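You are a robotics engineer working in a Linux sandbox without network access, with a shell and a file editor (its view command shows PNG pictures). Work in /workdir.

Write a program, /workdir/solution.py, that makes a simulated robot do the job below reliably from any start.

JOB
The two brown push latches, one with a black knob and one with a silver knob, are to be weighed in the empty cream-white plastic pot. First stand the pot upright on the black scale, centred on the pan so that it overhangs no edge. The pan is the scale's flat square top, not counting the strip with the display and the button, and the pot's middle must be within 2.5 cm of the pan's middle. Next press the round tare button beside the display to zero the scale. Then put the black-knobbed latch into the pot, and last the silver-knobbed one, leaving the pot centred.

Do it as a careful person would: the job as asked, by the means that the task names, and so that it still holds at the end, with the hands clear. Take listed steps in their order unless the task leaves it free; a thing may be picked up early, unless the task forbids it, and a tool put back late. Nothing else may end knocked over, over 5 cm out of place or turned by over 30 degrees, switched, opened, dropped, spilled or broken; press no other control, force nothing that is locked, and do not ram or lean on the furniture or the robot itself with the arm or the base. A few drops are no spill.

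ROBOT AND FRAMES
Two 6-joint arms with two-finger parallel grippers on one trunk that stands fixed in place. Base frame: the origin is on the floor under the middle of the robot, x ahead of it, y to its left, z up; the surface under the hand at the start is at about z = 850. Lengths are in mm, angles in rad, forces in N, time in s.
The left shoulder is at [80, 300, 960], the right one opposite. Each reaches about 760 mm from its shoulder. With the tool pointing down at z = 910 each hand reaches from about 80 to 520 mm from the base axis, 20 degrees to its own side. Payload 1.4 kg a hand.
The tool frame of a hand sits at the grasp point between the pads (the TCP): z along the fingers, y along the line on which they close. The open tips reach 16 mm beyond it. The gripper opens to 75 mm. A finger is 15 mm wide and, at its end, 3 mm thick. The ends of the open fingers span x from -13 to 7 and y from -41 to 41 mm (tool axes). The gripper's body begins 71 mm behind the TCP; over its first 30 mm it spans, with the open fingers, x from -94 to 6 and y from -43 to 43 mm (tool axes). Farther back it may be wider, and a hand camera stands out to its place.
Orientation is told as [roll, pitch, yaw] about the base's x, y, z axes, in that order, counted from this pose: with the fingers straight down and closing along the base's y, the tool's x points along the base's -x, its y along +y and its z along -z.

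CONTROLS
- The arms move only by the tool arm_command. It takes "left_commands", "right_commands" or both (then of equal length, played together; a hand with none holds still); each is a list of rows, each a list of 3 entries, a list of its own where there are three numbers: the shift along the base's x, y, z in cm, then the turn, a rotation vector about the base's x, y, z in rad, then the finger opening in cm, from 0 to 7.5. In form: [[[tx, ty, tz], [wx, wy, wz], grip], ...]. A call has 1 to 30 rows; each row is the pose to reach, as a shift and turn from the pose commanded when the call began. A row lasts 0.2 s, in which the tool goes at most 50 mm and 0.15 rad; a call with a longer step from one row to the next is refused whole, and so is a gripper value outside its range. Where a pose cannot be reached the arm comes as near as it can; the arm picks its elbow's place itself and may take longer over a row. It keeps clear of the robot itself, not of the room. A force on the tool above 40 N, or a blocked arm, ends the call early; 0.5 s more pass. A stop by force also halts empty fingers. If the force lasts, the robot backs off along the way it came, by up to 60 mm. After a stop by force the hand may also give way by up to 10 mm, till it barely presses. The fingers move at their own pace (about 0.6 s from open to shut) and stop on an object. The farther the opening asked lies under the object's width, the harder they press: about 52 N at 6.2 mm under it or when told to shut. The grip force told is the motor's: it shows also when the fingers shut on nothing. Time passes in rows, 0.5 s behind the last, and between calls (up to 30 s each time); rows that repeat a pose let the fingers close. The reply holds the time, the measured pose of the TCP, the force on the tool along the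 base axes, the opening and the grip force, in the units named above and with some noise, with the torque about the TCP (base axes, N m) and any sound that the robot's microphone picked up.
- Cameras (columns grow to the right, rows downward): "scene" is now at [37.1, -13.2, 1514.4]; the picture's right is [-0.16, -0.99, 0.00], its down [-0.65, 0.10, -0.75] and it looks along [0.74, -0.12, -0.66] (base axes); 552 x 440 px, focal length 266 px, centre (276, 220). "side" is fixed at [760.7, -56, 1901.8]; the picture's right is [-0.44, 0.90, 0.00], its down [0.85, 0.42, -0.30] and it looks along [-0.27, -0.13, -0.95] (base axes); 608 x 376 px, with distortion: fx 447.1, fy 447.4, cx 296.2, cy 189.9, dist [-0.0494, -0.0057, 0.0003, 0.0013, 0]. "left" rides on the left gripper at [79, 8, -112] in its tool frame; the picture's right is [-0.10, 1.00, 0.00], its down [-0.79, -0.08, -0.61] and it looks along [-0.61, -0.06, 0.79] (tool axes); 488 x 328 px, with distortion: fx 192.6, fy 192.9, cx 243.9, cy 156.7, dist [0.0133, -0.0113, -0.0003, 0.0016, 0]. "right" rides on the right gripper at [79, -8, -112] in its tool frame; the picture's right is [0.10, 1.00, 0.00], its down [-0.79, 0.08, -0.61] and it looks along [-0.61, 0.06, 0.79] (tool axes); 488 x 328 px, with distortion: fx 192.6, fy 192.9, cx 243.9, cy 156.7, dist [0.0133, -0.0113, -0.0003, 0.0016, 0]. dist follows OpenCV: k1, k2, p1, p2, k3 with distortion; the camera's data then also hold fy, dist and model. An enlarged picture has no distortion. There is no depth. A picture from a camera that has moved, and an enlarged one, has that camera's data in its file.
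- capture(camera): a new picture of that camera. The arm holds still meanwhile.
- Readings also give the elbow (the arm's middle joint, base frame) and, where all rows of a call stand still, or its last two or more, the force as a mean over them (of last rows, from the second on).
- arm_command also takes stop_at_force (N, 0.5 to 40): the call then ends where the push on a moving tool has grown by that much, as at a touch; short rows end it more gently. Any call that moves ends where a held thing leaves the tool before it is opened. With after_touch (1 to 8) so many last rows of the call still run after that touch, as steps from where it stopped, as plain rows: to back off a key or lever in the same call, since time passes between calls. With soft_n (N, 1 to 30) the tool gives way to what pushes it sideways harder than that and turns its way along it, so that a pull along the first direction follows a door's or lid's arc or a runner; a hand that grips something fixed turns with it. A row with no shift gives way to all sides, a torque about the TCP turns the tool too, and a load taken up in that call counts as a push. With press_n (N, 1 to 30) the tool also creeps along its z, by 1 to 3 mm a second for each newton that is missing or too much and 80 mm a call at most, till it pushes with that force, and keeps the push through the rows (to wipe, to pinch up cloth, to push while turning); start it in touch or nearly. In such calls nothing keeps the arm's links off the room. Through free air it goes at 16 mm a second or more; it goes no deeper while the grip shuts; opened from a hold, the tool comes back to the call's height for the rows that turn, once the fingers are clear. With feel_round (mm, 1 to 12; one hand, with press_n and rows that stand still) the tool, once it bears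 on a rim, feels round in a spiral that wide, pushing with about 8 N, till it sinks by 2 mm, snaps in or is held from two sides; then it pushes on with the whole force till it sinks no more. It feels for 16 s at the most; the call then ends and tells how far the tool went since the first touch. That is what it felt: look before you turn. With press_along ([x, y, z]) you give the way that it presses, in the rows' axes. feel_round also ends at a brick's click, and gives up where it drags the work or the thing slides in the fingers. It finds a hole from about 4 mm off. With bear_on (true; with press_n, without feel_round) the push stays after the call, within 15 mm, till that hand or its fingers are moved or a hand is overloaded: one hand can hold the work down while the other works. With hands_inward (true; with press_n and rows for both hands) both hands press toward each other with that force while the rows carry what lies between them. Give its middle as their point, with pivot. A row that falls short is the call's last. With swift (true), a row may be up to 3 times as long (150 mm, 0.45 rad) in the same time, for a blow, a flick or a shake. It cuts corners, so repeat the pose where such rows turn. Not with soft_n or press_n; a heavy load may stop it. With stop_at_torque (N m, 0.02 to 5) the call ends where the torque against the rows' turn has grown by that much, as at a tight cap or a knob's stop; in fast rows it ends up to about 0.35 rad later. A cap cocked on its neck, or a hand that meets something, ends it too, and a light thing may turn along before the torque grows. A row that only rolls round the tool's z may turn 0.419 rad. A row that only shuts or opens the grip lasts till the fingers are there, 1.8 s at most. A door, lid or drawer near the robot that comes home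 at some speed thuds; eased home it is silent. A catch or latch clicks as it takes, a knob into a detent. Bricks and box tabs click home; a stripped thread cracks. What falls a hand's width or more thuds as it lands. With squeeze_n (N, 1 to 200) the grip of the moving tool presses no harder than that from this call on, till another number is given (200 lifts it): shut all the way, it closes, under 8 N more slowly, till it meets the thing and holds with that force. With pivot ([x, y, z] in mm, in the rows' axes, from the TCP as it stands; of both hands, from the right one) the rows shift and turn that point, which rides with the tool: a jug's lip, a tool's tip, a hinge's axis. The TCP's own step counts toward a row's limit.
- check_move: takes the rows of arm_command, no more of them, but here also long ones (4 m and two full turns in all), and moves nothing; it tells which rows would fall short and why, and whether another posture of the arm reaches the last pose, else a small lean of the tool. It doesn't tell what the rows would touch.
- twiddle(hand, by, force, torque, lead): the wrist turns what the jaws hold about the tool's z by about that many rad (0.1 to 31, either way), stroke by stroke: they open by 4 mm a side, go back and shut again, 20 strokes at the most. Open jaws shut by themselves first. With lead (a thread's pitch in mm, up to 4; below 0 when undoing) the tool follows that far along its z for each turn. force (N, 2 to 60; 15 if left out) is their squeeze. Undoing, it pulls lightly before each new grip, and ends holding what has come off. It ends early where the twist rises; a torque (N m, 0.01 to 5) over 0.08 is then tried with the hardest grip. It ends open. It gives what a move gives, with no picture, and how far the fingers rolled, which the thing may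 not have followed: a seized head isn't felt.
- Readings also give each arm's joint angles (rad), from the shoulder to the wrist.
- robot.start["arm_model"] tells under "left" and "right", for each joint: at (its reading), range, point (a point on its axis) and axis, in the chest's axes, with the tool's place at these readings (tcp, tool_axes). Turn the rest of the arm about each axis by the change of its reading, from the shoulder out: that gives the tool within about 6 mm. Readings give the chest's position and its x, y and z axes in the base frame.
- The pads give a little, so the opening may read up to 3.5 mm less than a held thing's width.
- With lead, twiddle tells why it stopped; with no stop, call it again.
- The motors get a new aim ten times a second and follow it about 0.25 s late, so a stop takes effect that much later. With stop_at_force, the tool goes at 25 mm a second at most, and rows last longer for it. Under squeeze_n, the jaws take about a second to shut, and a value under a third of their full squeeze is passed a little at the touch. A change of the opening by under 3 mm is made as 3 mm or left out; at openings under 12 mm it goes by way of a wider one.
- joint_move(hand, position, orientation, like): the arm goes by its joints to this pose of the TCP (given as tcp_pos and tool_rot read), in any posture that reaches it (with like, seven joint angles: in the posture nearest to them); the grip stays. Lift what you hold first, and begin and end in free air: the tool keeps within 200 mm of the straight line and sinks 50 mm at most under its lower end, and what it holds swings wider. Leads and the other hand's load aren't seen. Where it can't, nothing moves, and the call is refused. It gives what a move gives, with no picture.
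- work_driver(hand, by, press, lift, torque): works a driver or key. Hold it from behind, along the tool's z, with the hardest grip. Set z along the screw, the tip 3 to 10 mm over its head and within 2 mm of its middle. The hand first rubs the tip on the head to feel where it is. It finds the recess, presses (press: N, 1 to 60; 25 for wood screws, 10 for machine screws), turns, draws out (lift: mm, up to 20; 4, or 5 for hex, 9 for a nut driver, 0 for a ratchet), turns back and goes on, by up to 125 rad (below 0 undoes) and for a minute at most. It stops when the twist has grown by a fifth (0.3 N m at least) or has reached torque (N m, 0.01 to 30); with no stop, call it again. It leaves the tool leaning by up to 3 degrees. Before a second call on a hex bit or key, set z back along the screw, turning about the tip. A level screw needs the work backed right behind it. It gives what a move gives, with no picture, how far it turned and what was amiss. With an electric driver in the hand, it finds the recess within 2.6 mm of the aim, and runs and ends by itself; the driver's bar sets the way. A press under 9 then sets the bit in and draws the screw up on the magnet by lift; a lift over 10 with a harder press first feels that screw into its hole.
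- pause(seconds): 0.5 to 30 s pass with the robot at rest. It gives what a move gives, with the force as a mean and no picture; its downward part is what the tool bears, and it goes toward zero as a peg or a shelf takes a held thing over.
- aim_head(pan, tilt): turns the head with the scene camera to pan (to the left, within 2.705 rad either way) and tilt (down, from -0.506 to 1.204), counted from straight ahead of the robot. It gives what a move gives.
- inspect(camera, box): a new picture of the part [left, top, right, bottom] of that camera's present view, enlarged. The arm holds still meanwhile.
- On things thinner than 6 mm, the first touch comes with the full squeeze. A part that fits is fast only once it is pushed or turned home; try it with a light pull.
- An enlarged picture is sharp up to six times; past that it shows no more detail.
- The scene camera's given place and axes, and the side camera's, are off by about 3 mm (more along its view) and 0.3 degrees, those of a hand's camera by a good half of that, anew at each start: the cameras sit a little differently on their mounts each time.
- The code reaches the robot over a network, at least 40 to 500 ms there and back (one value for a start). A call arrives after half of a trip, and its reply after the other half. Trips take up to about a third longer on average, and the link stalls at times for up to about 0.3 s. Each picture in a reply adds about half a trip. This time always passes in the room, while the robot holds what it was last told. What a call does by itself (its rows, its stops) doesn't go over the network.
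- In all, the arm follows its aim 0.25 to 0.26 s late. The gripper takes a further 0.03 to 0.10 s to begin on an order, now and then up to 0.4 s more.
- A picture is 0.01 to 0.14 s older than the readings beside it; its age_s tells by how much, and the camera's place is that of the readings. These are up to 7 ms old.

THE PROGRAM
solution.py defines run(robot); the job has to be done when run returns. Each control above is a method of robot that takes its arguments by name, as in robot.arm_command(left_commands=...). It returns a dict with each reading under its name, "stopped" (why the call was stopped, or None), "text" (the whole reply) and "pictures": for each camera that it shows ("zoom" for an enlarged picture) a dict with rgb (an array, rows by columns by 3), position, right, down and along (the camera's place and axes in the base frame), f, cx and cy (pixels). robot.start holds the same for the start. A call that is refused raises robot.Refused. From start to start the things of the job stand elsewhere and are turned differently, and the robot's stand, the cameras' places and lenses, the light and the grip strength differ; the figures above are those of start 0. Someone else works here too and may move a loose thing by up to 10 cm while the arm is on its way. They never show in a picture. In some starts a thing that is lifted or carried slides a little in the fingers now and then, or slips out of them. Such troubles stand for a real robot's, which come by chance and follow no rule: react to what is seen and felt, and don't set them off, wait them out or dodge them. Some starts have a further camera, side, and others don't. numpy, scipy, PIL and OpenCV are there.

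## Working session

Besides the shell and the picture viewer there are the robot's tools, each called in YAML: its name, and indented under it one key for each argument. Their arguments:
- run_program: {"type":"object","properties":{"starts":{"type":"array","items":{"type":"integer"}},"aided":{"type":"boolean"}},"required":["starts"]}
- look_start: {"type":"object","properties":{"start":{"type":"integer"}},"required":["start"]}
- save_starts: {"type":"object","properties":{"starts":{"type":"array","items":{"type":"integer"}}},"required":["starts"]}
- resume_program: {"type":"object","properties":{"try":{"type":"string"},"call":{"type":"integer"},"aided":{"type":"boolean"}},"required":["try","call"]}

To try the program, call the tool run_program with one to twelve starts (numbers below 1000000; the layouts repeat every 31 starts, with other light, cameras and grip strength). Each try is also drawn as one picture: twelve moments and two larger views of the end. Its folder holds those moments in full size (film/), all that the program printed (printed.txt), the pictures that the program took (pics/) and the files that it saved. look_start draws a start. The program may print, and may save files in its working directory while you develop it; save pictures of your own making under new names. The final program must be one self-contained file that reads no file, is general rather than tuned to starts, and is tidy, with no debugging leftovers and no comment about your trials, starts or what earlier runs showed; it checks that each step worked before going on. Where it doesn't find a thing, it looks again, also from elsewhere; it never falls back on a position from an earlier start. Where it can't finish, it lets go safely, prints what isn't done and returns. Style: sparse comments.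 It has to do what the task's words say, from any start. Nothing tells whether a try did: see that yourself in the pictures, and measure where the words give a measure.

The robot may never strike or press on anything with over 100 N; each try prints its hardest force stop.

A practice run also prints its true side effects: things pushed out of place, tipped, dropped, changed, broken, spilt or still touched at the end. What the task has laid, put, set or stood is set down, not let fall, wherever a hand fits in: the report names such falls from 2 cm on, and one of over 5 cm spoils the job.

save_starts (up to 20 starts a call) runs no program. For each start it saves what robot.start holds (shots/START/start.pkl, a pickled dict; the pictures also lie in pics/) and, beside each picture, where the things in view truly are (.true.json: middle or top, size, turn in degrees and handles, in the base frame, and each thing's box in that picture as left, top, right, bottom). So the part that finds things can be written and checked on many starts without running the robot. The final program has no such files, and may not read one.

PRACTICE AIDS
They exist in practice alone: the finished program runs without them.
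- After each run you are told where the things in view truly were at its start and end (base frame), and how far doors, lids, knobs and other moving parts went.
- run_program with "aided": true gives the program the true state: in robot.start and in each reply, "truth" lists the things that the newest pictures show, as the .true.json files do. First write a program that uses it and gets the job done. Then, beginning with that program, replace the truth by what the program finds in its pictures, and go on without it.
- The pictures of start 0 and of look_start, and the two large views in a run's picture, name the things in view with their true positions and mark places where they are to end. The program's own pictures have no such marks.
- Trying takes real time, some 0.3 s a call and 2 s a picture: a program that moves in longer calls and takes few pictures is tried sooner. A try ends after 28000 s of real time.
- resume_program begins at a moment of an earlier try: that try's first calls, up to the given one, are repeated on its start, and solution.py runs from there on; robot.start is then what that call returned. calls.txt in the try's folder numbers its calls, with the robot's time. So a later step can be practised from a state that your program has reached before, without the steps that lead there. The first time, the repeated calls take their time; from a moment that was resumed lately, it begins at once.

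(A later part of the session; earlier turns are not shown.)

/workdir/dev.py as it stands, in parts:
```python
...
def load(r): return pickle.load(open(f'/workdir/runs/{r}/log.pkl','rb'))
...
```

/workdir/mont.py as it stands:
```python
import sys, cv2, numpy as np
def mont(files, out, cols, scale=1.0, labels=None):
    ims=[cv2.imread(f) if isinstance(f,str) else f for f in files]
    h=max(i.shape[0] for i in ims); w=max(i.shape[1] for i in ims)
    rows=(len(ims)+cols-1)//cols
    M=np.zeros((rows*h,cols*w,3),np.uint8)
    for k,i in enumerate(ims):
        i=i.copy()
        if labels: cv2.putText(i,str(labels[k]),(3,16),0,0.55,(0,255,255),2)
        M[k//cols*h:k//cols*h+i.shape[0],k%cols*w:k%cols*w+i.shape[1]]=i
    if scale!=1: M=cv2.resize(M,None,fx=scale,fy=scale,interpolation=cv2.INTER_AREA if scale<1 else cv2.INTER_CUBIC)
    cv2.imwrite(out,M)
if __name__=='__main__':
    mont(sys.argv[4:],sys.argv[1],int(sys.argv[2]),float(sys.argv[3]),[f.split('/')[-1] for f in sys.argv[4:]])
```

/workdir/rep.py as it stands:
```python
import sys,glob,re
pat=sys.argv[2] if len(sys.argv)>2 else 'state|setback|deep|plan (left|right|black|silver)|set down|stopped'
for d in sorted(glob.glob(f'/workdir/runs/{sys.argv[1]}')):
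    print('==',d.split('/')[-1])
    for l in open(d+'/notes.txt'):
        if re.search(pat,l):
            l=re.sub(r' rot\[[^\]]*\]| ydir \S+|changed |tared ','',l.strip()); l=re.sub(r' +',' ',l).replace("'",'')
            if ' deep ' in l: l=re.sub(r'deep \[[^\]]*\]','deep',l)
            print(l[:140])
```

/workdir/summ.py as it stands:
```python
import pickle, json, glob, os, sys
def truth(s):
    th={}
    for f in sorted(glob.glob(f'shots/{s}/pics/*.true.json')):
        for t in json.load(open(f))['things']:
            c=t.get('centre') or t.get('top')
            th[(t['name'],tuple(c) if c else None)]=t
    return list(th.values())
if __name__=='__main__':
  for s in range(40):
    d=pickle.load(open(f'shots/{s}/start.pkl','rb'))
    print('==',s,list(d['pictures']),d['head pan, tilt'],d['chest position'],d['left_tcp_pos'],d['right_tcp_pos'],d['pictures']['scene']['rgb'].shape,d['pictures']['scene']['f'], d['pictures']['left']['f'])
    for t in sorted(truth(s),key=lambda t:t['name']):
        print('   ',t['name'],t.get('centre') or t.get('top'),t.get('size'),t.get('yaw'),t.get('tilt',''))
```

run_program:
  starts: [179,182,184,186,187,188,189,190,191,192,193,194]

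```text
start 179: the program ran to its end; ended at 293 s after 211 calls; force stops 0; side effects: none; picture: runs/022_start179/film.png
truly, at the start (base frame, mm): plastic pot middle [447.0, 165.0, 900.0], turned 67.0 degrees; parts scale pan top [588.0, -102.0, 868.0], turned -90.0 degrees; parts scale tare button middle [484.0, -157.0, 869.0], slid to -0.0 (shut 0.0, open 2.0); push latch middle [504.0, -333.0, 865.0], turned -123.0 degrees; push latch middle [659.0, -435.0, 865.0], turned -170.0 degrees; parts scale middle [570.0, -102.0, 859.0], turned -90.0 degrees; charging socket middle [740.0, -252.0, 875.0], turned 0.0 degrees; van curtain middle [580.0, 699.0, 851.0], its own corners [[417.0, 909.0, 851.0], [417.0, 505.0, 851.0], [735.0, 497.0, 851.0], [734.0, 899.0, 851.0]], 100% lying open
truly, at the end (base frame, mm): plastic pot middle [599.0, -100.0, 918.0], turned 26.0 degrees; parts scale pan top [588.0, -102.0, 868.0], turned -90.0 degrees; parts scale tare button middle [484.0, -157.0, 869.0], slid to -0.0 (shut 0.0, open 2.0); push latch middle [608.0, -123.0, 889.0], turned -148.0 degrees; push latch middle [595.0, -87.0, 889.0], turned -146.0 degrees
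truly, parts that move: parts scale tare button slides from 0 (shut) to 2 (open) mm: -0 at the start, -0 to 2 on the way, -0 at the end
Setback: the right hand has met something on its way down
Done: the pot is centred, the scale was zeroed and both latches are in.
calls 211 pics 89 cpu 47

start 182: the program ran to its end; ended at 247 s after 164 calls; force stops 0; side effects: none; picture: runs/022_start182/film.png
truly, at the start (base frame, mm): plastic pot middle [448.0, 317.0, 900.0], turned 134.0 degrees; parts scale pan top [588.0, 125.0, 868.0], turned -90.0 degrees; parts scale tare button middle [484.0, 70.0, 869.0], slid to -0.0 (shut 0.0, open 2.0); push latch middle [470.0, -19.0, 865.0], turned -44.0 degrees; push latch middle [603.0, -51.0, 865.0], turned -167.0 degrees; van curtain middle [580.0, 699.0, 851.0], its own corners [[417.0, 909.0, 851.0], [417.0, 505.0, 851.0], [735.0, 497.0, 851.0], [734.0, 899.0, 851.0]], 100% lying open; charging socket middle [740.0, -25.0, 875.0], turned 0.0 degrees
truly, at the end (base frame, mm): plastic pot middle [594.0, 128.0, 918.0], turned 106.0 degrees; parts scale pan top [588.0, 125.0, 868.0], turned -90.0 degrees; parts scale tare button middle [484.0, 70.0, 869.0], slid to -0.0 (shut 0.0, open 2.0); push latch middle [600.0, 131.0, 887.0], turned -144.0 degrees; push latch middle [587.0, 117.0, 912.0], turned -169.0 degrees
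truly, parts that move: parts scale tare button slides from 0 (shut) to 2 (open) mm: -0 at the start, -0 to 2 on the way, -0 at the end
Done: the pot is centred, the scale was zeroed and both latches are in.
calls 164 pics 74 cpu 33

start 184: the program ran to its end; ended at 277 s after 169 calls; force stops 0; side effects: none; picture: runs/022_start184/film.png
truly, at the start (base frame, mm): plastic pot middle [502.0, 271.0, 900.0], turned -89.0 degrees; parts scale pan top [688.0, 45.0, 868.0], turned -90.0 degrees; parts scale tare button middle [584.0, -10.0, 869.0], slid to -0.0 (shut 0.0, open 2.0); push latch middle [521.0, -85.0, 865.0], turned -39.0 degrees; push latch middle [666.0, -280.0, 865.0], turned 15.0 degrees; lining carpet piece middle [752.0, -532.0, 851.0], its own corners [[630.0, -407.0, 854.0], [625.0, -645.0, 851.0], [866.0, -652.0, 852.0], [871.0, -413.0, 851.0]], 100% lying open; parts scale middle [670.0, 45.0, 859.0], turned -90.0 degrees
truly, at the end (base frame, mm): plastic pot middle [695.0, 41.0, 918.0], turned -115.0 degrees; parts scale pan top [688.0, 45.0, 868.0], turned -90.0 degrees; parts scale tare button middle [584.0, -10.0, 869.0], slid to -0.0 (shut 0.0, open 2.0); push latch middle [682.0, 26.0, 890.0], turned -32.0 degrees; push latch middle [706.0, 51.0, 903.0], turned 49.0 degrees; arch pattern middle [0.0, -746.0, 1373.0], turned 180.0 degrees
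truly, parts that move: parts scale tare button slides from 0 (shut) to 2 (open) mm: -0 at the start, -0 to 1.5 on the way, -0 at the end
Done: the pot is centred, the scale was zeroed and both latches are in.
calls 169 pics 74 cpu 29

start 186: the program ran to its end; ended at 216 s after 167 calls; force stops 0; side effects: none; picture: runs/022_start186/film.png
truly, at the start (base frame, mm): plastic pot middle [594.0, 83.0, 900.0], turned -139.0 degrees; parts scale pan top [538.0, -197.0, 868.0], turned -90.0 degrees; parts scale tare button middle [434.0, -252.0, 869.0], slid to -0.0 (shut 0.0, open 2.0); push latch middle [497.0, -425.0, 865.0], turned -30.0 degrees; push latch middle [670.0, -503.0, 865.0], turned 157.0 degrees; parts scale middle [520.0, -197.0, 859.0], turned -90.0 degrees; charging socket middle [690.0, -347.0, 875.0], turned 0.0 degrees; lining carpet piece middle [602.0, -682.0, 851.0], its own corners [[480.0, -557.0, 854.0], [475.0, -795.0, 851.0], [716.0, -802.0, 852.0], [721.0, -563.0, 851.0]], 100% lying open
truly, at the end (base frame, mm): plastic pot middle [540.0, -197.0, 918.0], turned -165.0 degrees; parts scale pan top [538.0, -197.0, 868.0], turned -90.0 degrees; parts scale tare button middle [434.0, -252.0, 869.0], slid to -0.0 (shut 0.0, open 2.0); push latch middle [547.0, -198.0, 887.0], turned 13.0 degrees; push latch middle [535.0, -189.0, 917.0], turned 179.0 degrees; van curtain middle [530.0, 749.0, 851.0], its own corners [[367.0, 959.0, 851.0], [367.0, 555.0, 851.0], [685.0, 547.0, 851.0], [684.0, 949.0, 851.0]], 100% lying open
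truly, parts that move: parts scale tare button slides from 0 (shut) to 2 (open) mm: -0 at the start, -0 to 2 on the way, -0 at the end
Done: the pot is centred, the scale was zeroed and both latches are in.
calls 167 pics 73 cpu 32

start 187: the program ran to its end; ended at 236 s after 165 calls; force stops 0; side effects: none; picture: runs/022_start187/film.png
truly, at the start (base frame, mm): plastic pot middle [518.0, 294.0, 900.0], turned 58.0 degrees; parts scale pan top [538.0, 49.0, 868.0], turned -90.0 degrees; parts scale tare button middle [434.0, -6.0, 869.0], slid to -0.0 (shut 0.0, open 2.0); push latch middle [432.0, -138.0, 865.0], turned -68.0 degrees; push latch middle [559.0, -164.0, 865.0], turned -96.0 degrees; parts scale middle [520.0, 49.0, 859.0], turned -90.0 degrees; charging socket middle [690.0, -101.0, 875.0], turned 0.0 degrees
truly, at the end (base frame, mm): plastic pot middle [545.0, 50.0, 918.0], turned 36.0 degrees; parts scale pan top [538.0, 49.0, 868.0], turned -90.0 degrees; parts scale tare button middle [434.0, -6.0, 869.0], slid to -0.0 (shut 0.0, open 2.0); push latch middle [554.0, 49.0, 887.0], turned -144.0 degrees; push latch middle [540.0, 71.0, 908.0], turned -5.0 degrees; van curtain middle [530.0, 699.0, 851.0], its own corners [[367.0, 909.0, 851.0], [367.0, 505.0, 851.0], [685.0, 497.0, 851.0], [684.0, 899.0, 851.0]], 100% lying open
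truly, parts that move: parts scale tare button slides from 0 (shut) to 2 (open) mm: -0 at the start, -0 to 2 on the way, -0 at the end
Done: the pot is centred, the scale was zeroed and both latches are in.
calls 165 pics 74 cpu 39

start 188: the program ran to its end; ended at 224 s after 160 calls; force stops 0; side effects: none; picture: runs/022_start188/film.png
truly, at the start (base frame, mm): plastic pot middle [629.0, -21.0, 900.0], turned 33.0 degrees; parts scale pan top [588.0, -190.0, 868.0], turned -90.0 degrees; parts scale tare button middle [484.0, -245.0, 869.0], slid to -0.0 (shut 0.0, open 2.0); push latch middle [440.0, -386.0, 865.0], turned 8.0 degrees; push latch middle [676.0, -508.0, 865.0], turned 124.0 degrees; parts scale middle [570.0, -190.0, 859.0], turned -90.0 degrees; charging socket middle [740.0, -340.0, 875.0], turned 0.0 degrees; van curtain middle [580.0, 649.0, 851.0], its own corners [[417.0, 859.0, 851.0], [417.0, 455.0, 851.0], [735.0, 447.0, 851.0], [734.0, 849.0, 851.0]], 100% lying open
truly, at the end (base frame, mm): plastic pot middle [595.0, -190.0, 918.0], turned 18.0 degrees; parts scale pan top [588.0, -190.0, 868.0], turned -90.0 degrees; parts scale tare button middle [484.0, -245.0, 869.0], slid to -0.0 (shut 0.0, open 2.0); push latch middle [596.0, -201.0, 887.0], turned 32.0 degrees; push latch middle [596.0, -172.0, 901.0], turned 169.0 degrees; van curtain middle [580.0, 649.0, 851.0], its own corners [[417.0, 859.0, 851.0], [417.0, 455.0, 851.0], [735.0, 447.0, 851.0], [734.0, 849.0, 851.0]], 100% lying open
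truly, parts that move: parts scale tare button slides from 0 (shut) to 2 (open) mm: -0 at the start, -0 to 1.6 on the way, -0 at the end
Done: the pot is centred, the scale was zeroed and both latches are in.
calls 160 pics 73 cpu 34

start 189: the program ran to its end; ended at 263 s after 164 calls; force stops 0; side effects: none; picture: runs/022_start189/film.png
truly, at the start (base frame, mm): plastic pot middle [591.0, 49.0, 900.0], turned 87.0 degrees; parts scale pan top [588.0, -136.0, 868.0], turned -90.0 degrees; parts scale tare button middle [484.0, -191.0, 869.0], slid to -0.0 (shut 0.0, open 2.0); push latch middle [549.0, -296.0, 865.0], turned -124.0 degrees; push latch middle [603.0, -396.0, 865.0], turned -45.0 degrees; parts scale middle [570.0, -136.0, 859.0], turned -90.0 degrees; charging socket middle [740.0, -286.0, 875.0], turned 0.0 degrees; van curtain middle [580.0, 699.0, 851.0], its own corners [[417.0, 909.0, 851.0], [417.0, 505.0, 851.0], [735.0, 497.0, 851.0], [734.0, 899.0, 851.0]], 100% lying open
truly, at the end (base frame, mm): plastic pot middle [589.0, -134.0, 918.0], turned 62.0 degrees; parts scale pan top [588.0, -136.0, 868.0], turned -90.0 degrees; parts scale tare button middle [484.0, -191.0, 869.0], slid to -0.0 (shut 0.0, open 2.0); push latch middle [584.0, -135.0, 887.0], turned 12.0 degrees; push latch middle [594.0, -117.0, 912.0], turned -12.0 degrees
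truly, parts that move: parts scale tare button slides from 0 (shut) to 2 (open) mm: -0 at the start, -0 to 2 on the way, -0 at the end
Done: the pot is centred, the scale was zeroed and both latches are in.
calls 164 pics 73 cpu 31

start 190: the program ran to its end; ended at 303 s after 166 calls; force stops 0; side effects: none; picture: runs/022_start190/film.png
truly, at the start (base frame, mm): plastic pot middle [444.0, 200.0, 900.0], turned -68.0 degrees; parts scale pan top [547.0, 0.0, 868.0], turned -90.0 degrees; parts scale tare button middle [443.0, -55.0, 869.0], slid to -0.0 (shut 0.0, open 2.0); push latch middle [499.0, -170.0, 865.0], turned -175.0 degrees; push latch middle [547.0, -326.0, 865.0], turned 47.0 degrees; parts scale middle [529.0, 0.0, 859.0], turned -90.0 degrees; charging socket middle [699.0, -150.0, 875.0], turned 0.0 degrees
truly, at the end (base frame, mm): plastic pot middle [552.0, 2.0, 918.0], turned -85.0 degrees; parts scale pan top [547.0, 0.0, 868.0], turned -90.0 degrees; parts scale tare button middle [443.0, -55.0, 869.0], slid to -0.0 (shut 0.0, open 2.0); push latch middle [568.0, -19.0, 889.0], turned -134.0 degrees; push latch middle [540.0, 10.0, 927.0], turned 136.0 degrees
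truly, parts that move: parts scale tare button slides from 0 (shut) to 2 (open) mm: -0 at the start, -0 to 1.9 on the way, -0 at the end
Done: the pot is centred, the scale was zeroed and both latches are in.
calls 166 pics 74 cpu 34

start 191: the program ran to its end; ended at 332 s after 209 calls; force stops 0; side effects: none; picture: runs/022_start191/film.png
truly, at the start (base frame, mm): plastic pot middle [439.0, 170.0, 900.0], turned 31.0 degrees; parts scale pan top [588.0, -104.0, 868.0], turned -90.0 degrees; parts scale tare button middle [484.0, -159.0, 869.0], slid to -0.0 (shut 0.0, open 2.0); push latch middle [427.0, -215.0, 865.0], turned 85.0 degrees; push latch middle [601.0, -383.0, 865.0], turned 130.0 degrees; parts scale middle [570.0, -104.0, 859.0], turned -90.0 degrees; charging socket middle [740.0, -254.0, 875.0], turned 0.0 degrees; van curtain middle [580.0, 699.0, 851.0], its own corners [[417.0, 909.0, 851.0], [417.0, 505.0, 851.0], [735.0, 497.0, 851.0], [734.0, 899.0, 851.0]], 100% lying open
truly, at the end (base frame, mm): plastic pot middle [588.0, -106.0, 918.0], turned 4.0 degrees; parts scale pan top [588.0, -104.0, 868.0], turned -90.0 degrees; parts scale tare button middle [484.0, -159.0, 869.0], slid to -0.0 (shut 0.0, open 2.0); push latch middle [581.0, -98.0, 887.0], turned -166.0 degrees; push latch middle [591.0, -131.0, 889.0], turned -162.0 degrees
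truly, parts that move: parts scale tare button slides from 0 (shut) to 2 (open) mm: -0 at the start, -0 to 1.7 on the way, -0 at the end
Setback: the pot is not where it was expected
Done: the pot is centred, the scale was zeroed and both latches are in.
calls 209 pics 97 cpu 43

start 192: the program ran to its end; ended at 221 s after 166 calls; force stops 0; side effects: none; picture: runs/022_start192/film.png
truly, at the start (base frame, mm): plastic pot middle [551.0, 177.0, 900.0], turned 22.0 degrees; parts scale pan top [643.0, -50.0, 868.0], turned -90.0 degrees; parts scale tare button middle [539.0, -105.0, 869.0], slid to -0.0 (shut 0.0, open 2.0); push latch middle [615.0, -211.0, 865.0], turned -135.0 degrees; push latch middle [644.0, -358.0, 865.0], turned 174.0 degrees; parts scale middle [625.0, -50.0, 859.0], turned -90.0 degrees; charging socket middle [795.0, -200.0, 875.0], turned 0.0 degrees; van curtain middle [580.0, 699.0, 851.0], its own corners [[417.0, 909.0, 851.0], [417.0, 505.0, 851.0], [735.0, 497.0, 851.0], [734.0, 899.0, 851.0]], 100% lying open
truly, at the end (base frame, mm): plastic pot middle [647.0, -54.0, 918.0], turned -3.0 degrees; parts scale pan top [643.0, -50.0, 868.0], turned -90.0 degrees; parts scale tare button middle [539.0, -105.0, 869.0], slid to -0.0 (shut 0.0, open 2.0); push latch middle [640.0, -45.0, 887.0], turned -135.0 degrees; push latch middle [656.0, -73.0, 901.0], turned -161.0 degrees
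truly, parts that move: parts scale tare button slides from 0 (shut) to 2 (open) mm: -0 at the start, -0 to 2 on the way, -0 at the end
Done: the pot is centred, the scale was zeroed and both latches are in.
calls 166 pics 74 cpu 31

start 193: the program ran to its end; ended at 228 s after 165 calls; force stops 0; side effects: none; picture: runs/022_start193/film.png
truly, at the start (base frame, mm): plastic pot middle [474.0, 73.0, 900.0], turned 102.0 degrees; parts scale pan top [588.0, -251.0, 868.0], turned -90.0 degrees; parts scale tare button middle [484.0, -306.0, 869.0], slid to -0.0 (shut 0.0, open 2.0); push latch middle [464.0, -407.0, 865.0], turned -86.0 degrees; push latch middle [706.0, -548.0, 865.0], turned -25.0 degrees; parts scale middle [570.0, -251.0, 859.0], turned -90.0 degrees; charging socket middle [740.0, -401.0, 875.0], turned 0.0 degrees; van curtain middle [580.0, 649.0, 851.0], its own corners [[417.0, 859.0, 851.0], [417.0, 455.0, 851.0], [735.0, 447.0, 851.0], [734.0, 849.0, 851.0]], 100% lying open
truly, at the end (base frame, mm): plastic pot middle [595.0, -254.0, 918.0], turned 69.0 degrees; parts scale pan top [588.0, -251.0, 868.0], turned -90.0 degrees; parts scale tare button middle [484.0, -306.0, 869.0], slid to -0.0 (shut 0.0, open 2.0); push latch middle [586.0, -252.0, 887.0], turned 168.0 degrees; push latch middle [589.0, -254.0, 917.0], turned -5.0 degrees; van curtain middle [580.0, 649.0, 851.0], its own corners [[417.0, 859.0, 851.0], [417.0, 455.0, 851.0], [735.0, 447.0, 851.0], [734.0, 849.0, 851.0]], 100% lying open
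truly, parts that move: parts scale tare button slides from 0 (shut) to 2 (open) mm: -0 at the start, -0 to 1.6 on the way, -0 at the end
Done: the pot is centred, the scale was zeroed and both latches are in.
calls 165 pics 73 cpu 33

start 194: the program ran to its end; ended at 221 s after 167 calls; force stops 0; side effects: none; picture: runs/022_start194/film.png
truly, at the start (base frame, mm): plastic pot middle [536.0, 86.0, 900.0], turned -95.0 degrees; parts scale pan top [638.0, -163.0, 868.0], turned -90.0 degrees; parts scale tare button middle [534.0, -218.0, 869.0], slid to -0.0 (shut 0.0, open 2.0); push latch middle [526.0, -346.0, 865.0], turned -56.0 degrees; push latch middle [615.0, -394.0, 865.0], turned -33.0 degrees; parts scale middle [620.0, -163.0, 859.0], turned -90.0 degrees; charging socket middle [790.0, -313.0, 875.0], turned 0.0 degrees
truly, at the end (base frame, mm): plastic pot middle [638.0, -165.0, 918.0], turned -103.0 degrees; parts scale pan top [638.0, -163.0, 868.0], turned -90.0 degrees; parts scale tare button middle [534.0, -218.0, 869.0], slid to -0.0 (shut 0.0, open 2.0); push latch middle [632.0, -165.0, 887.0], turned 177.0 degrees; push latch middle [645.0, -164.0, 917.0], turned 11.0 degrees
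truly, parts that move: parts scale tare button slides from 0 (shut) to 2 (open) mm: -0 at the start, -0 to 2 on the way, -0 at the end
Done: the pot is centred, the scale was zeroed and both latches are in.
calls 167 pics 73 cpu 31
```

```bash
cd /workdir && grep shortfall runs/022*/notes.txt | awk '{print $3,$1}' | sort -rn | head -12; grep -h shortfall runs/022*/notes.txt | wc -l; n=$(grep "setback" runs/022_start179/notes.txt | head -1 | cut -d' ' -f1); awk -v n=$n '$1>=n-14 && $1<=n+10' runs/022_start179/notes.txt | cut -c1-170; python rep.py '022_*' 'deep|setback' | paste -sd' ' | sed 's/== /\n/g' | sed 's/deep \[[^]]*\]//g' | cut -c1-220
```

```text
39.60 runs/022_start179/notes.txt:148
15.48 runs/022_start184/notes.txt:47
11.81 runs/022_start194/notes.txt:147
10.61 runs/022_start184/notes.txt:46
10.60 runs/022_start187/notes.txt:147
9.50 runs/022_start184/notes.txt:149
8.66 runs/022_start187/notes.txt:148
8.51 runs/022_start184/notes.txt:137
8.50 runs/022_start184/notes.txt:138
8.45 runs/022_start179/notes.txt:48
7.89 runs/022_start182/notes.txt:133
7.41 runs/022_start184/notes.txt:148
470
   135 t179 r n2 d[ 3.2 -5.9  2.7] g47 -> [656.2, -438.9, 895.4] op 47.1 gf 0 F[-6.  2. -1.] 
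135 shortfall -1.44
135 at grip [ 0.4 -0.1  1.7]
   136 t181 r n3 d[0. 0. 0.] g0 -> [656.9, -439.3, 897.3] op 24.1 gf 34 F[-6.  1.  1.] 
   137 t183 r n5 d[-1.1 -0.1 37.6] g0 -> [655.2, -438.6, 913.3] op 24.1 gf 34 F[-1.  0. -2.] 
   138 t184 r n2 d[ 1.5 -0.8  9.7] g0 -> [656.2, -439.0, 923.1] op 24.1 gf 33 F[ 1.  0. -3.] 
139 fix [ 654.5 -441.4  909.2] pitch 47 head -0 ydir 90/0 [ 0.9  2.5 -1. ] [-0.1 -0.   0.1] sd [0.4 0.6 0.3]
139 held latch [ 651.3 -442.3  883.3] rot[  -0.   -1. -169.] 0.91 [ 0.39 -1.32 -1.91  0.    0.   -0.02]
139 plan cost 0.89
139 release plan [11.7  4.2 75.1] pitch 40 head 20 ydir 110/0
   140 t192 r n29 d[-41.6 328.4 149.1] g0 -> [616.1, -115.5, 1087.0] op 24.1 gf 34 F[-5. -3. -4.] 
   141 t193 r n3 d[-13.   19.8   9.7] g0 -> [603.6, -95.7, 1094.0] op 24.1 gf 33 F[5. 2. 3.] 
   142 t194 r n4 d[  3.9   7.  -46. ] g0 -> [604.7, -89.6, 1053.3] op 24.1 gf 33 F[11.  3.  6.] 
143 fix [ 601.1  -98.8 1038.7] pitch 42 head 20 ydir 110/0 [-0.4 -0.9 -2. ] [-0.1  0.  -0.1] sd [1.3 2.1 1.1]
143 held latch [ 596.  -103.7 1013. ] rot[  -7.   -1. -149.] 0.87 [ 0.23 -0.05 -0.44 -0.01 -0.    0.01]
143 watch pot [ 593.4 -105.3  869.5] rot[ 0. -0.  0.] 0.97 [-0.93  1.33  1.46 -0.   -0.    0.  ]
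   144 t197 r n2 d[ 1.   0.5 -6.9] g0 -> [606.5, -88.5, 1051.7] op 24.1 gf 34 F[-9. -4. -4.] 
144 shortfall 5.25
   145 t198 r n4 d[  1.1  -2.2 -18.3] g0 -> [607.7, -88.8, 1027.2] op 24.1 gf 33 F[-5. -2. -3.] 
145 shortfall -5.08
146 fix [ 603.1  -99.3 1011.8] pitch 39 head 20 ydir 110/-0 [-1.6  0.5  0.9] [ 0.2 -0.3  0.1] sd [0.9 1.6 0.8]
146 held latch [ 597.3 -103.4  987.9] rot[ -10.   -2. -148.] 0.91 [-0.6   0.05  1.09  0.   -0.   -0.02]
146 watch pot [ 594.2 -106.1  868.9] rot[-0.  0. -0.] 0.98 [ 0.85 -0.78 -0.57 -0.    0.   -0.  ]
   147 t201 r n4 d[ -1.3  -5.3 -19.7] g0 -> [606.8, -92.8, 1001.7] op 24.1 gf 33 F[11.  5.  4.] 
   148 t203 r n5 d[  2.4  -0.9 -30.7] g0 -> [625.1, -88.2, 1012.6] op 24.1 gf 33 F[2. 1. 4.] 
148 shortfall 39.60
   149 t204 r n4 d[ 2.2  1.  20.3] g0 -> [617.7, -90.4, 1016.1] op 24.1 gf 33 F[-8. -2. -2.] 
149 setback the right hand has met something on its way down
   150 t205 r n3 d[0. 0. 0.] g0 -> [617.7, -90.4, 1016.2] op 24.1 gf 33 F[-8. -3. -1.] 
   151 t207 r n3 d[ 1.   0.5 21.6] g0 -> [612.0, -93.0, 1018.3] op 24.1 gf 33 F[-10.  -4.  -6.] 
   152 t208 r n4 d[ 4.9  7.  34.6] g0 -> [618.3, -87.7, 1053.8] op 24.1 gf 33 F[-6. -3. -4.] 
153 fix [ 614.1  -96.3 1038. ] pitch 45 head 20 ydir 110/-0 [ 0.4 -0.9  0.5] [-0.  -0.1 -0.1] sd [1.5 2.3 1.3]
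153 held latch [ 611.4 -100.6 1012.9] rot[  -2.   -1. -148.] 0.83 [ 0.33 -0.19 -0.49 -0.   -0.    0.01]
   154 t212 r n11 d[  11.5 -122.3  -53. ] g0 -> [627.3, -206.6, 989.2] op 24.1 gf 33 F[-1. -1. -1.] 
   155 t215 r n11 d[  15.2 -115.7  -41.5] g0 -> [644.6, -322.5, 963.4] op 24.1 gf 33 F[0. 1. 1.] 
   156 t218 r n11 d[  13.7 -118.5  -39.5] g0 -> [655.1, -439.1, 918.3] op 24.1 gf 34 F[-8.  3. -1.] 
   157 t219 r n2 d[ 1.2 -0.1 -7.2] g0 -> [655.5, -439.0, 911.5] op 24.1 gf 34 F[-7.  3.  0.] 
157 shortfall 0.69
   158 t220 r n3 d[ -2.9   1.1 -15.2] g0 -> [657.2, -439.6, 902.6] op 24.1 gf 33 F[1. 0. 2.] 
158 shortfall 1.83
   159 t221 r n2 d[-1.2  0.7 -6.1] g0 -> [657.1, -440.0, 897.5] op 24.1 gf 33 F[ 3. -0.  2.] 
159 shortfall 2.52

022_start179 112  lowest 23.17 tilt 45.64 mid 54.91 149 setback the right hand has met something on its way down 200  lowest 37.36 tilt 10.32 mid 50.10 
022_start182 112  lowest 23.79 tilt 64.88 mid 61.95 153  lowest 42.94 tilt 8.14 mid 54.83 
022_start184 115  lowest 52.11 tilt 82.70 mid 92.12 156  lowest 65.15 tilt 21.59 mid 82.69 
022_start186 113  lowest 36.14 tilt 31.76 mid 57.64 156  lowest 49.61 tilt 16.16 mid 65.32 
022_start187 117  lowest 23.88 tilt 55.85 mid 59.46 154  lowest 41.11 tilt 53.01 mid 71.43 
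022_start188 111  lowest 31.72 tilt 43.40 mid 57.06 149  lowest 40.82 tilt 9.11 mid 53.18 
022_start189 112  lowest 17.12 tilt 73.09 mid 48.76 153  lowest 51.89 tilt 6.36 mid 62.76 
022_start190 115  lowest 29.20 tilt 42.01 mid 59.39 155  lowest 37.74 tilt 95.69 mid 69.25 
022_start191 25 setback the pot is not where it was expected 129  lowest 19.49 tilt 51.05 mid 53.51 169  lowest 48.87 tilt 23.33 mid 68.84 
022_start192 112  lowest 43.98 tilt 27.38 mid 66.43 154  lowest 47.89 tilt 25.15 mid 68.92 
022_start193 110  lowest 22.62 tilt 49.96 mid 56.08 154  lowest 53.63 tilt 11.85 mid 67.20 
022_start194 114  lowest 22.71 tilt 60.26 mid 59.72 156  lowest 55.19 tilt 16.55 mid 70.61
```

```bash
cd /workdir && awk '$1>=160 && $1<=204' runs/022_start179/notes.txt | grep -v shortfall | grep -E "pot|state|plan|deep|held| t" | sed -n '1,12p;24,60p' | cut -c1-150; python mont.py v/a.png 3 1.0 runs/022_start179/d143_held_latch.jpg runs/022_start179/d146_watch_pot.jpg runs/022_start179/d153_held_latch.jpg; python - <<'E'
from dev import *
st,L=load('022_start179')
for k in (145,147,148,149,150,151): o=L[k-1][2]; print(k,o['t'],o['right_tcp_pos'],o['right_tool_rot'],o['right_joint angles'],o['right_ft_torque'],{a:b for a,b in L[k-1][1].items() if 'comm' not in a},np.round(L[k-1][1]['right_commands'][-1][1],3).tolist())
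E
```

```text
   160 t223 r n3 d[0. 0. 0.] g44 -> [657.2, -440.0, 897.3] op 44.3 gf 0 F[3. 0. 2.] 
   161 t226 r n12 d[  1.7  -1.4 124.5] g44 -> [657.1, -439.9, 1020.5] op 44.3 gf 0 F[-8.  3. -3.] 
   162 t230 r n20 d[-463.9 -121.3   50.6] g44 -> [195.6, -565.1, 1064.9] op 44.3 gf 0 F[ 2. -3.  3.] 
169 pot [ 595.4 -106.6  868. ] rot[0. 0. 0.] 0.90
171 state 11.78 [11.6  2. ] changed False tared True ['silver']
171 plan cost 5.12
171 latch plan silver right [ 653.1 -441.3  883.5] pitch 47 head -0 ydir 90/0 risk 4.77 47.00 25.00
   172 t239 r n14 d[291.1 165.5  -3.4] g47 -> [494.8, -401.1, 1066.0] op 47.1 gf 0 F[-1.  0. -1.] 
   174 t243 r n16 d[ 158.   -39.7 -114.5] g47 -> [641.6, -436.0, 955.1] op 47.1 gf 0 F[-3.  1.  1.] 
   176 t245 r n4 d[ 11.9  -2.9 -29.6] g47 -> [654.7, -439.5, 927.6] op 47.1 gf 0 F[-0.  0.  2.] 
   178 t247 r n4 d[ -0.8  -1.1 -16.3] g47 -> [653.6, -440.4, 909.6] op 47.1 gf 0 F[ 1. -0.  2.] 
   179 t248 r n2 d[ 1.1 -0.3 -7.1] g47 -> [655.2, -440.3, 904.9] op 47.1 gf 0 F[-0.  0.  2.] 
   189 t266 r n3 d[  3.4  -0.1 -15. ] g0 -> [609.9, -89.6, 1031.5] op 24.1 gf 37 F[9. 3. 4.] 
   190 t267 r n3 d[-5.1  1.3 12.8] g0 -> [603.6, -89.7, 1049.7] op 24.1 gf 36 F[9. 3. 4.] 
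   191 t269 r n5 d[  5.5  -0.5 -23.8] g0 -> [609.0, -87.4, 1035.1] op 24.1 gf 37 F[-6. -3. -4.] 
192 held latch [ 602.5 -100.2  994.1] rot[ -11.   -2. -147.] 0.80 [ 0.59 -0.06  1.86  0.01  0.05 -0.02]
192 watch pot [ 594.1 -105.8  867.6] rot[-0. -0.  0.] 0.96 [-1.41 -0.73 -3.96 -0.   -0.   -0.  ]
   193 t271 r n2 d[-3.3 -7.  -0.1] g0 -> [605.2, -92.5, 1031.9] op 24.1 gf 37 F[-2. -1. -1.] 
   194 t272 r n3 d[-4.3  7.3  9.5] g0 -> [603.0, -88.8, 1031.2] op 24.1 gf 36 F[6. 2. 3.] 
   195 t274 r n2 d[ 3.  -7.3 -0.1] g0 -> [603.4, -92.8, 1029.1] op 24.1 gf 36 F[-4. -2. -3.] 
   196 t275 r n6 d[  0.6   1.7 -35.1] g0 -> [604.7, -91.4, 993.9] op 24.1 gf 37 F[8. 3. 2.] 
   197 t277 r n5 d[  2.2  -5.5 -23.4] g0 -> [605.0, -95.7, 971.5] op 24.1 gf 37 F[7. 4. 1.] 
   198 t279 r n4 d[  0.3   2.9 -22.8] g0 -> [606.5, -93.9, 963.5] op 24.1 gf 36 F[-7. -3. -1.] 
   199 t280 r n2 d[-0.1 -2.6 -5.7] g0 -> [606.1, -95.6, 957.1] op 24.1 gf 37 F[8. 4. 3.] 
200 deep [ 594.1 -105.8  867.6] rot[-0. -0.  0.] [ 0.1 -0.8 -0.5] lowest 37.36 tilt 10.32 mid 50.10
   201 t282 r n3 d[0. 0. 0.] g34 -> [606.0, -96.2, 957.0] op 34.0 gf 0 F[-2. -1. -1.] 
   202 t284 r n10 d[-1.5  9.1 81. ] g34 -> [604.7, -90.3, 1029.0] op 34.0 gf 0 F[-5. -4. -4.] 
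   203 t290 r n27 d[-410.3 -472.4   42.4] g34 -> [198.3, -563.8, 1077.4] op 34.0 gf 0 F[ 3. -2.  1.] 
145 198.0 [607.7, -88.8, 1027.2] [-0.044, -0.756, 0.406] [0.375, 0.892, 0.0, 0.483, 1.011, 1.593, -0.023] [0.0, -0.06, 0.01] {} [-0.024, 0.028, -0.011]
147 200.9 [606.8, -92.8, 1001.7] [-0.049, -0.782, 0.412] [0.37, 0.745, 0.0, 0.869, 0.745, 1.59, -0.03] [-0.09, 0.1, 0.0] {} [0.019, -0.034, 0.008]
148 202.9 [625.1, -88.2, 1012.6] [-0.057, -0.904, 0.421] [0.365, 0.709, 0.0, 0.962, 0.565, 1.585, -0.035] [0.0, -0.07, -0.04] {'stop_at_force': 22} [-0.001, 0.013, -0.002]
149 204.2 [617.7, -90.4, 1016.1] [-0.049, -0.831, 0.417] [0.365, 0.766, 0.0, 0.803, 0.742, 1.581, -0.035] [-0.05, -0.15, -0.03] {} [-0.007, 0.018, 0.001]
150 205.4 [617.7, -90.4, 1016.2] [-0.047, -0.831, 0.417] [0.365, 0.766, 0.0, 0.803, 0.742, 1.581, -0.035] [0.0, -0.15, 0.01] {} [0.0, 0.0, 0.0]
151 206.6 [612.0, -93.0, 1018.3] [-0.044, -0.77, 0.412] [0.363, 0.838, 0.0, 0.63, 0.902, 1.58, -0.035] [0.01, -0.13, -0.01] {} [-0.0, -0.001, 0.001]
```

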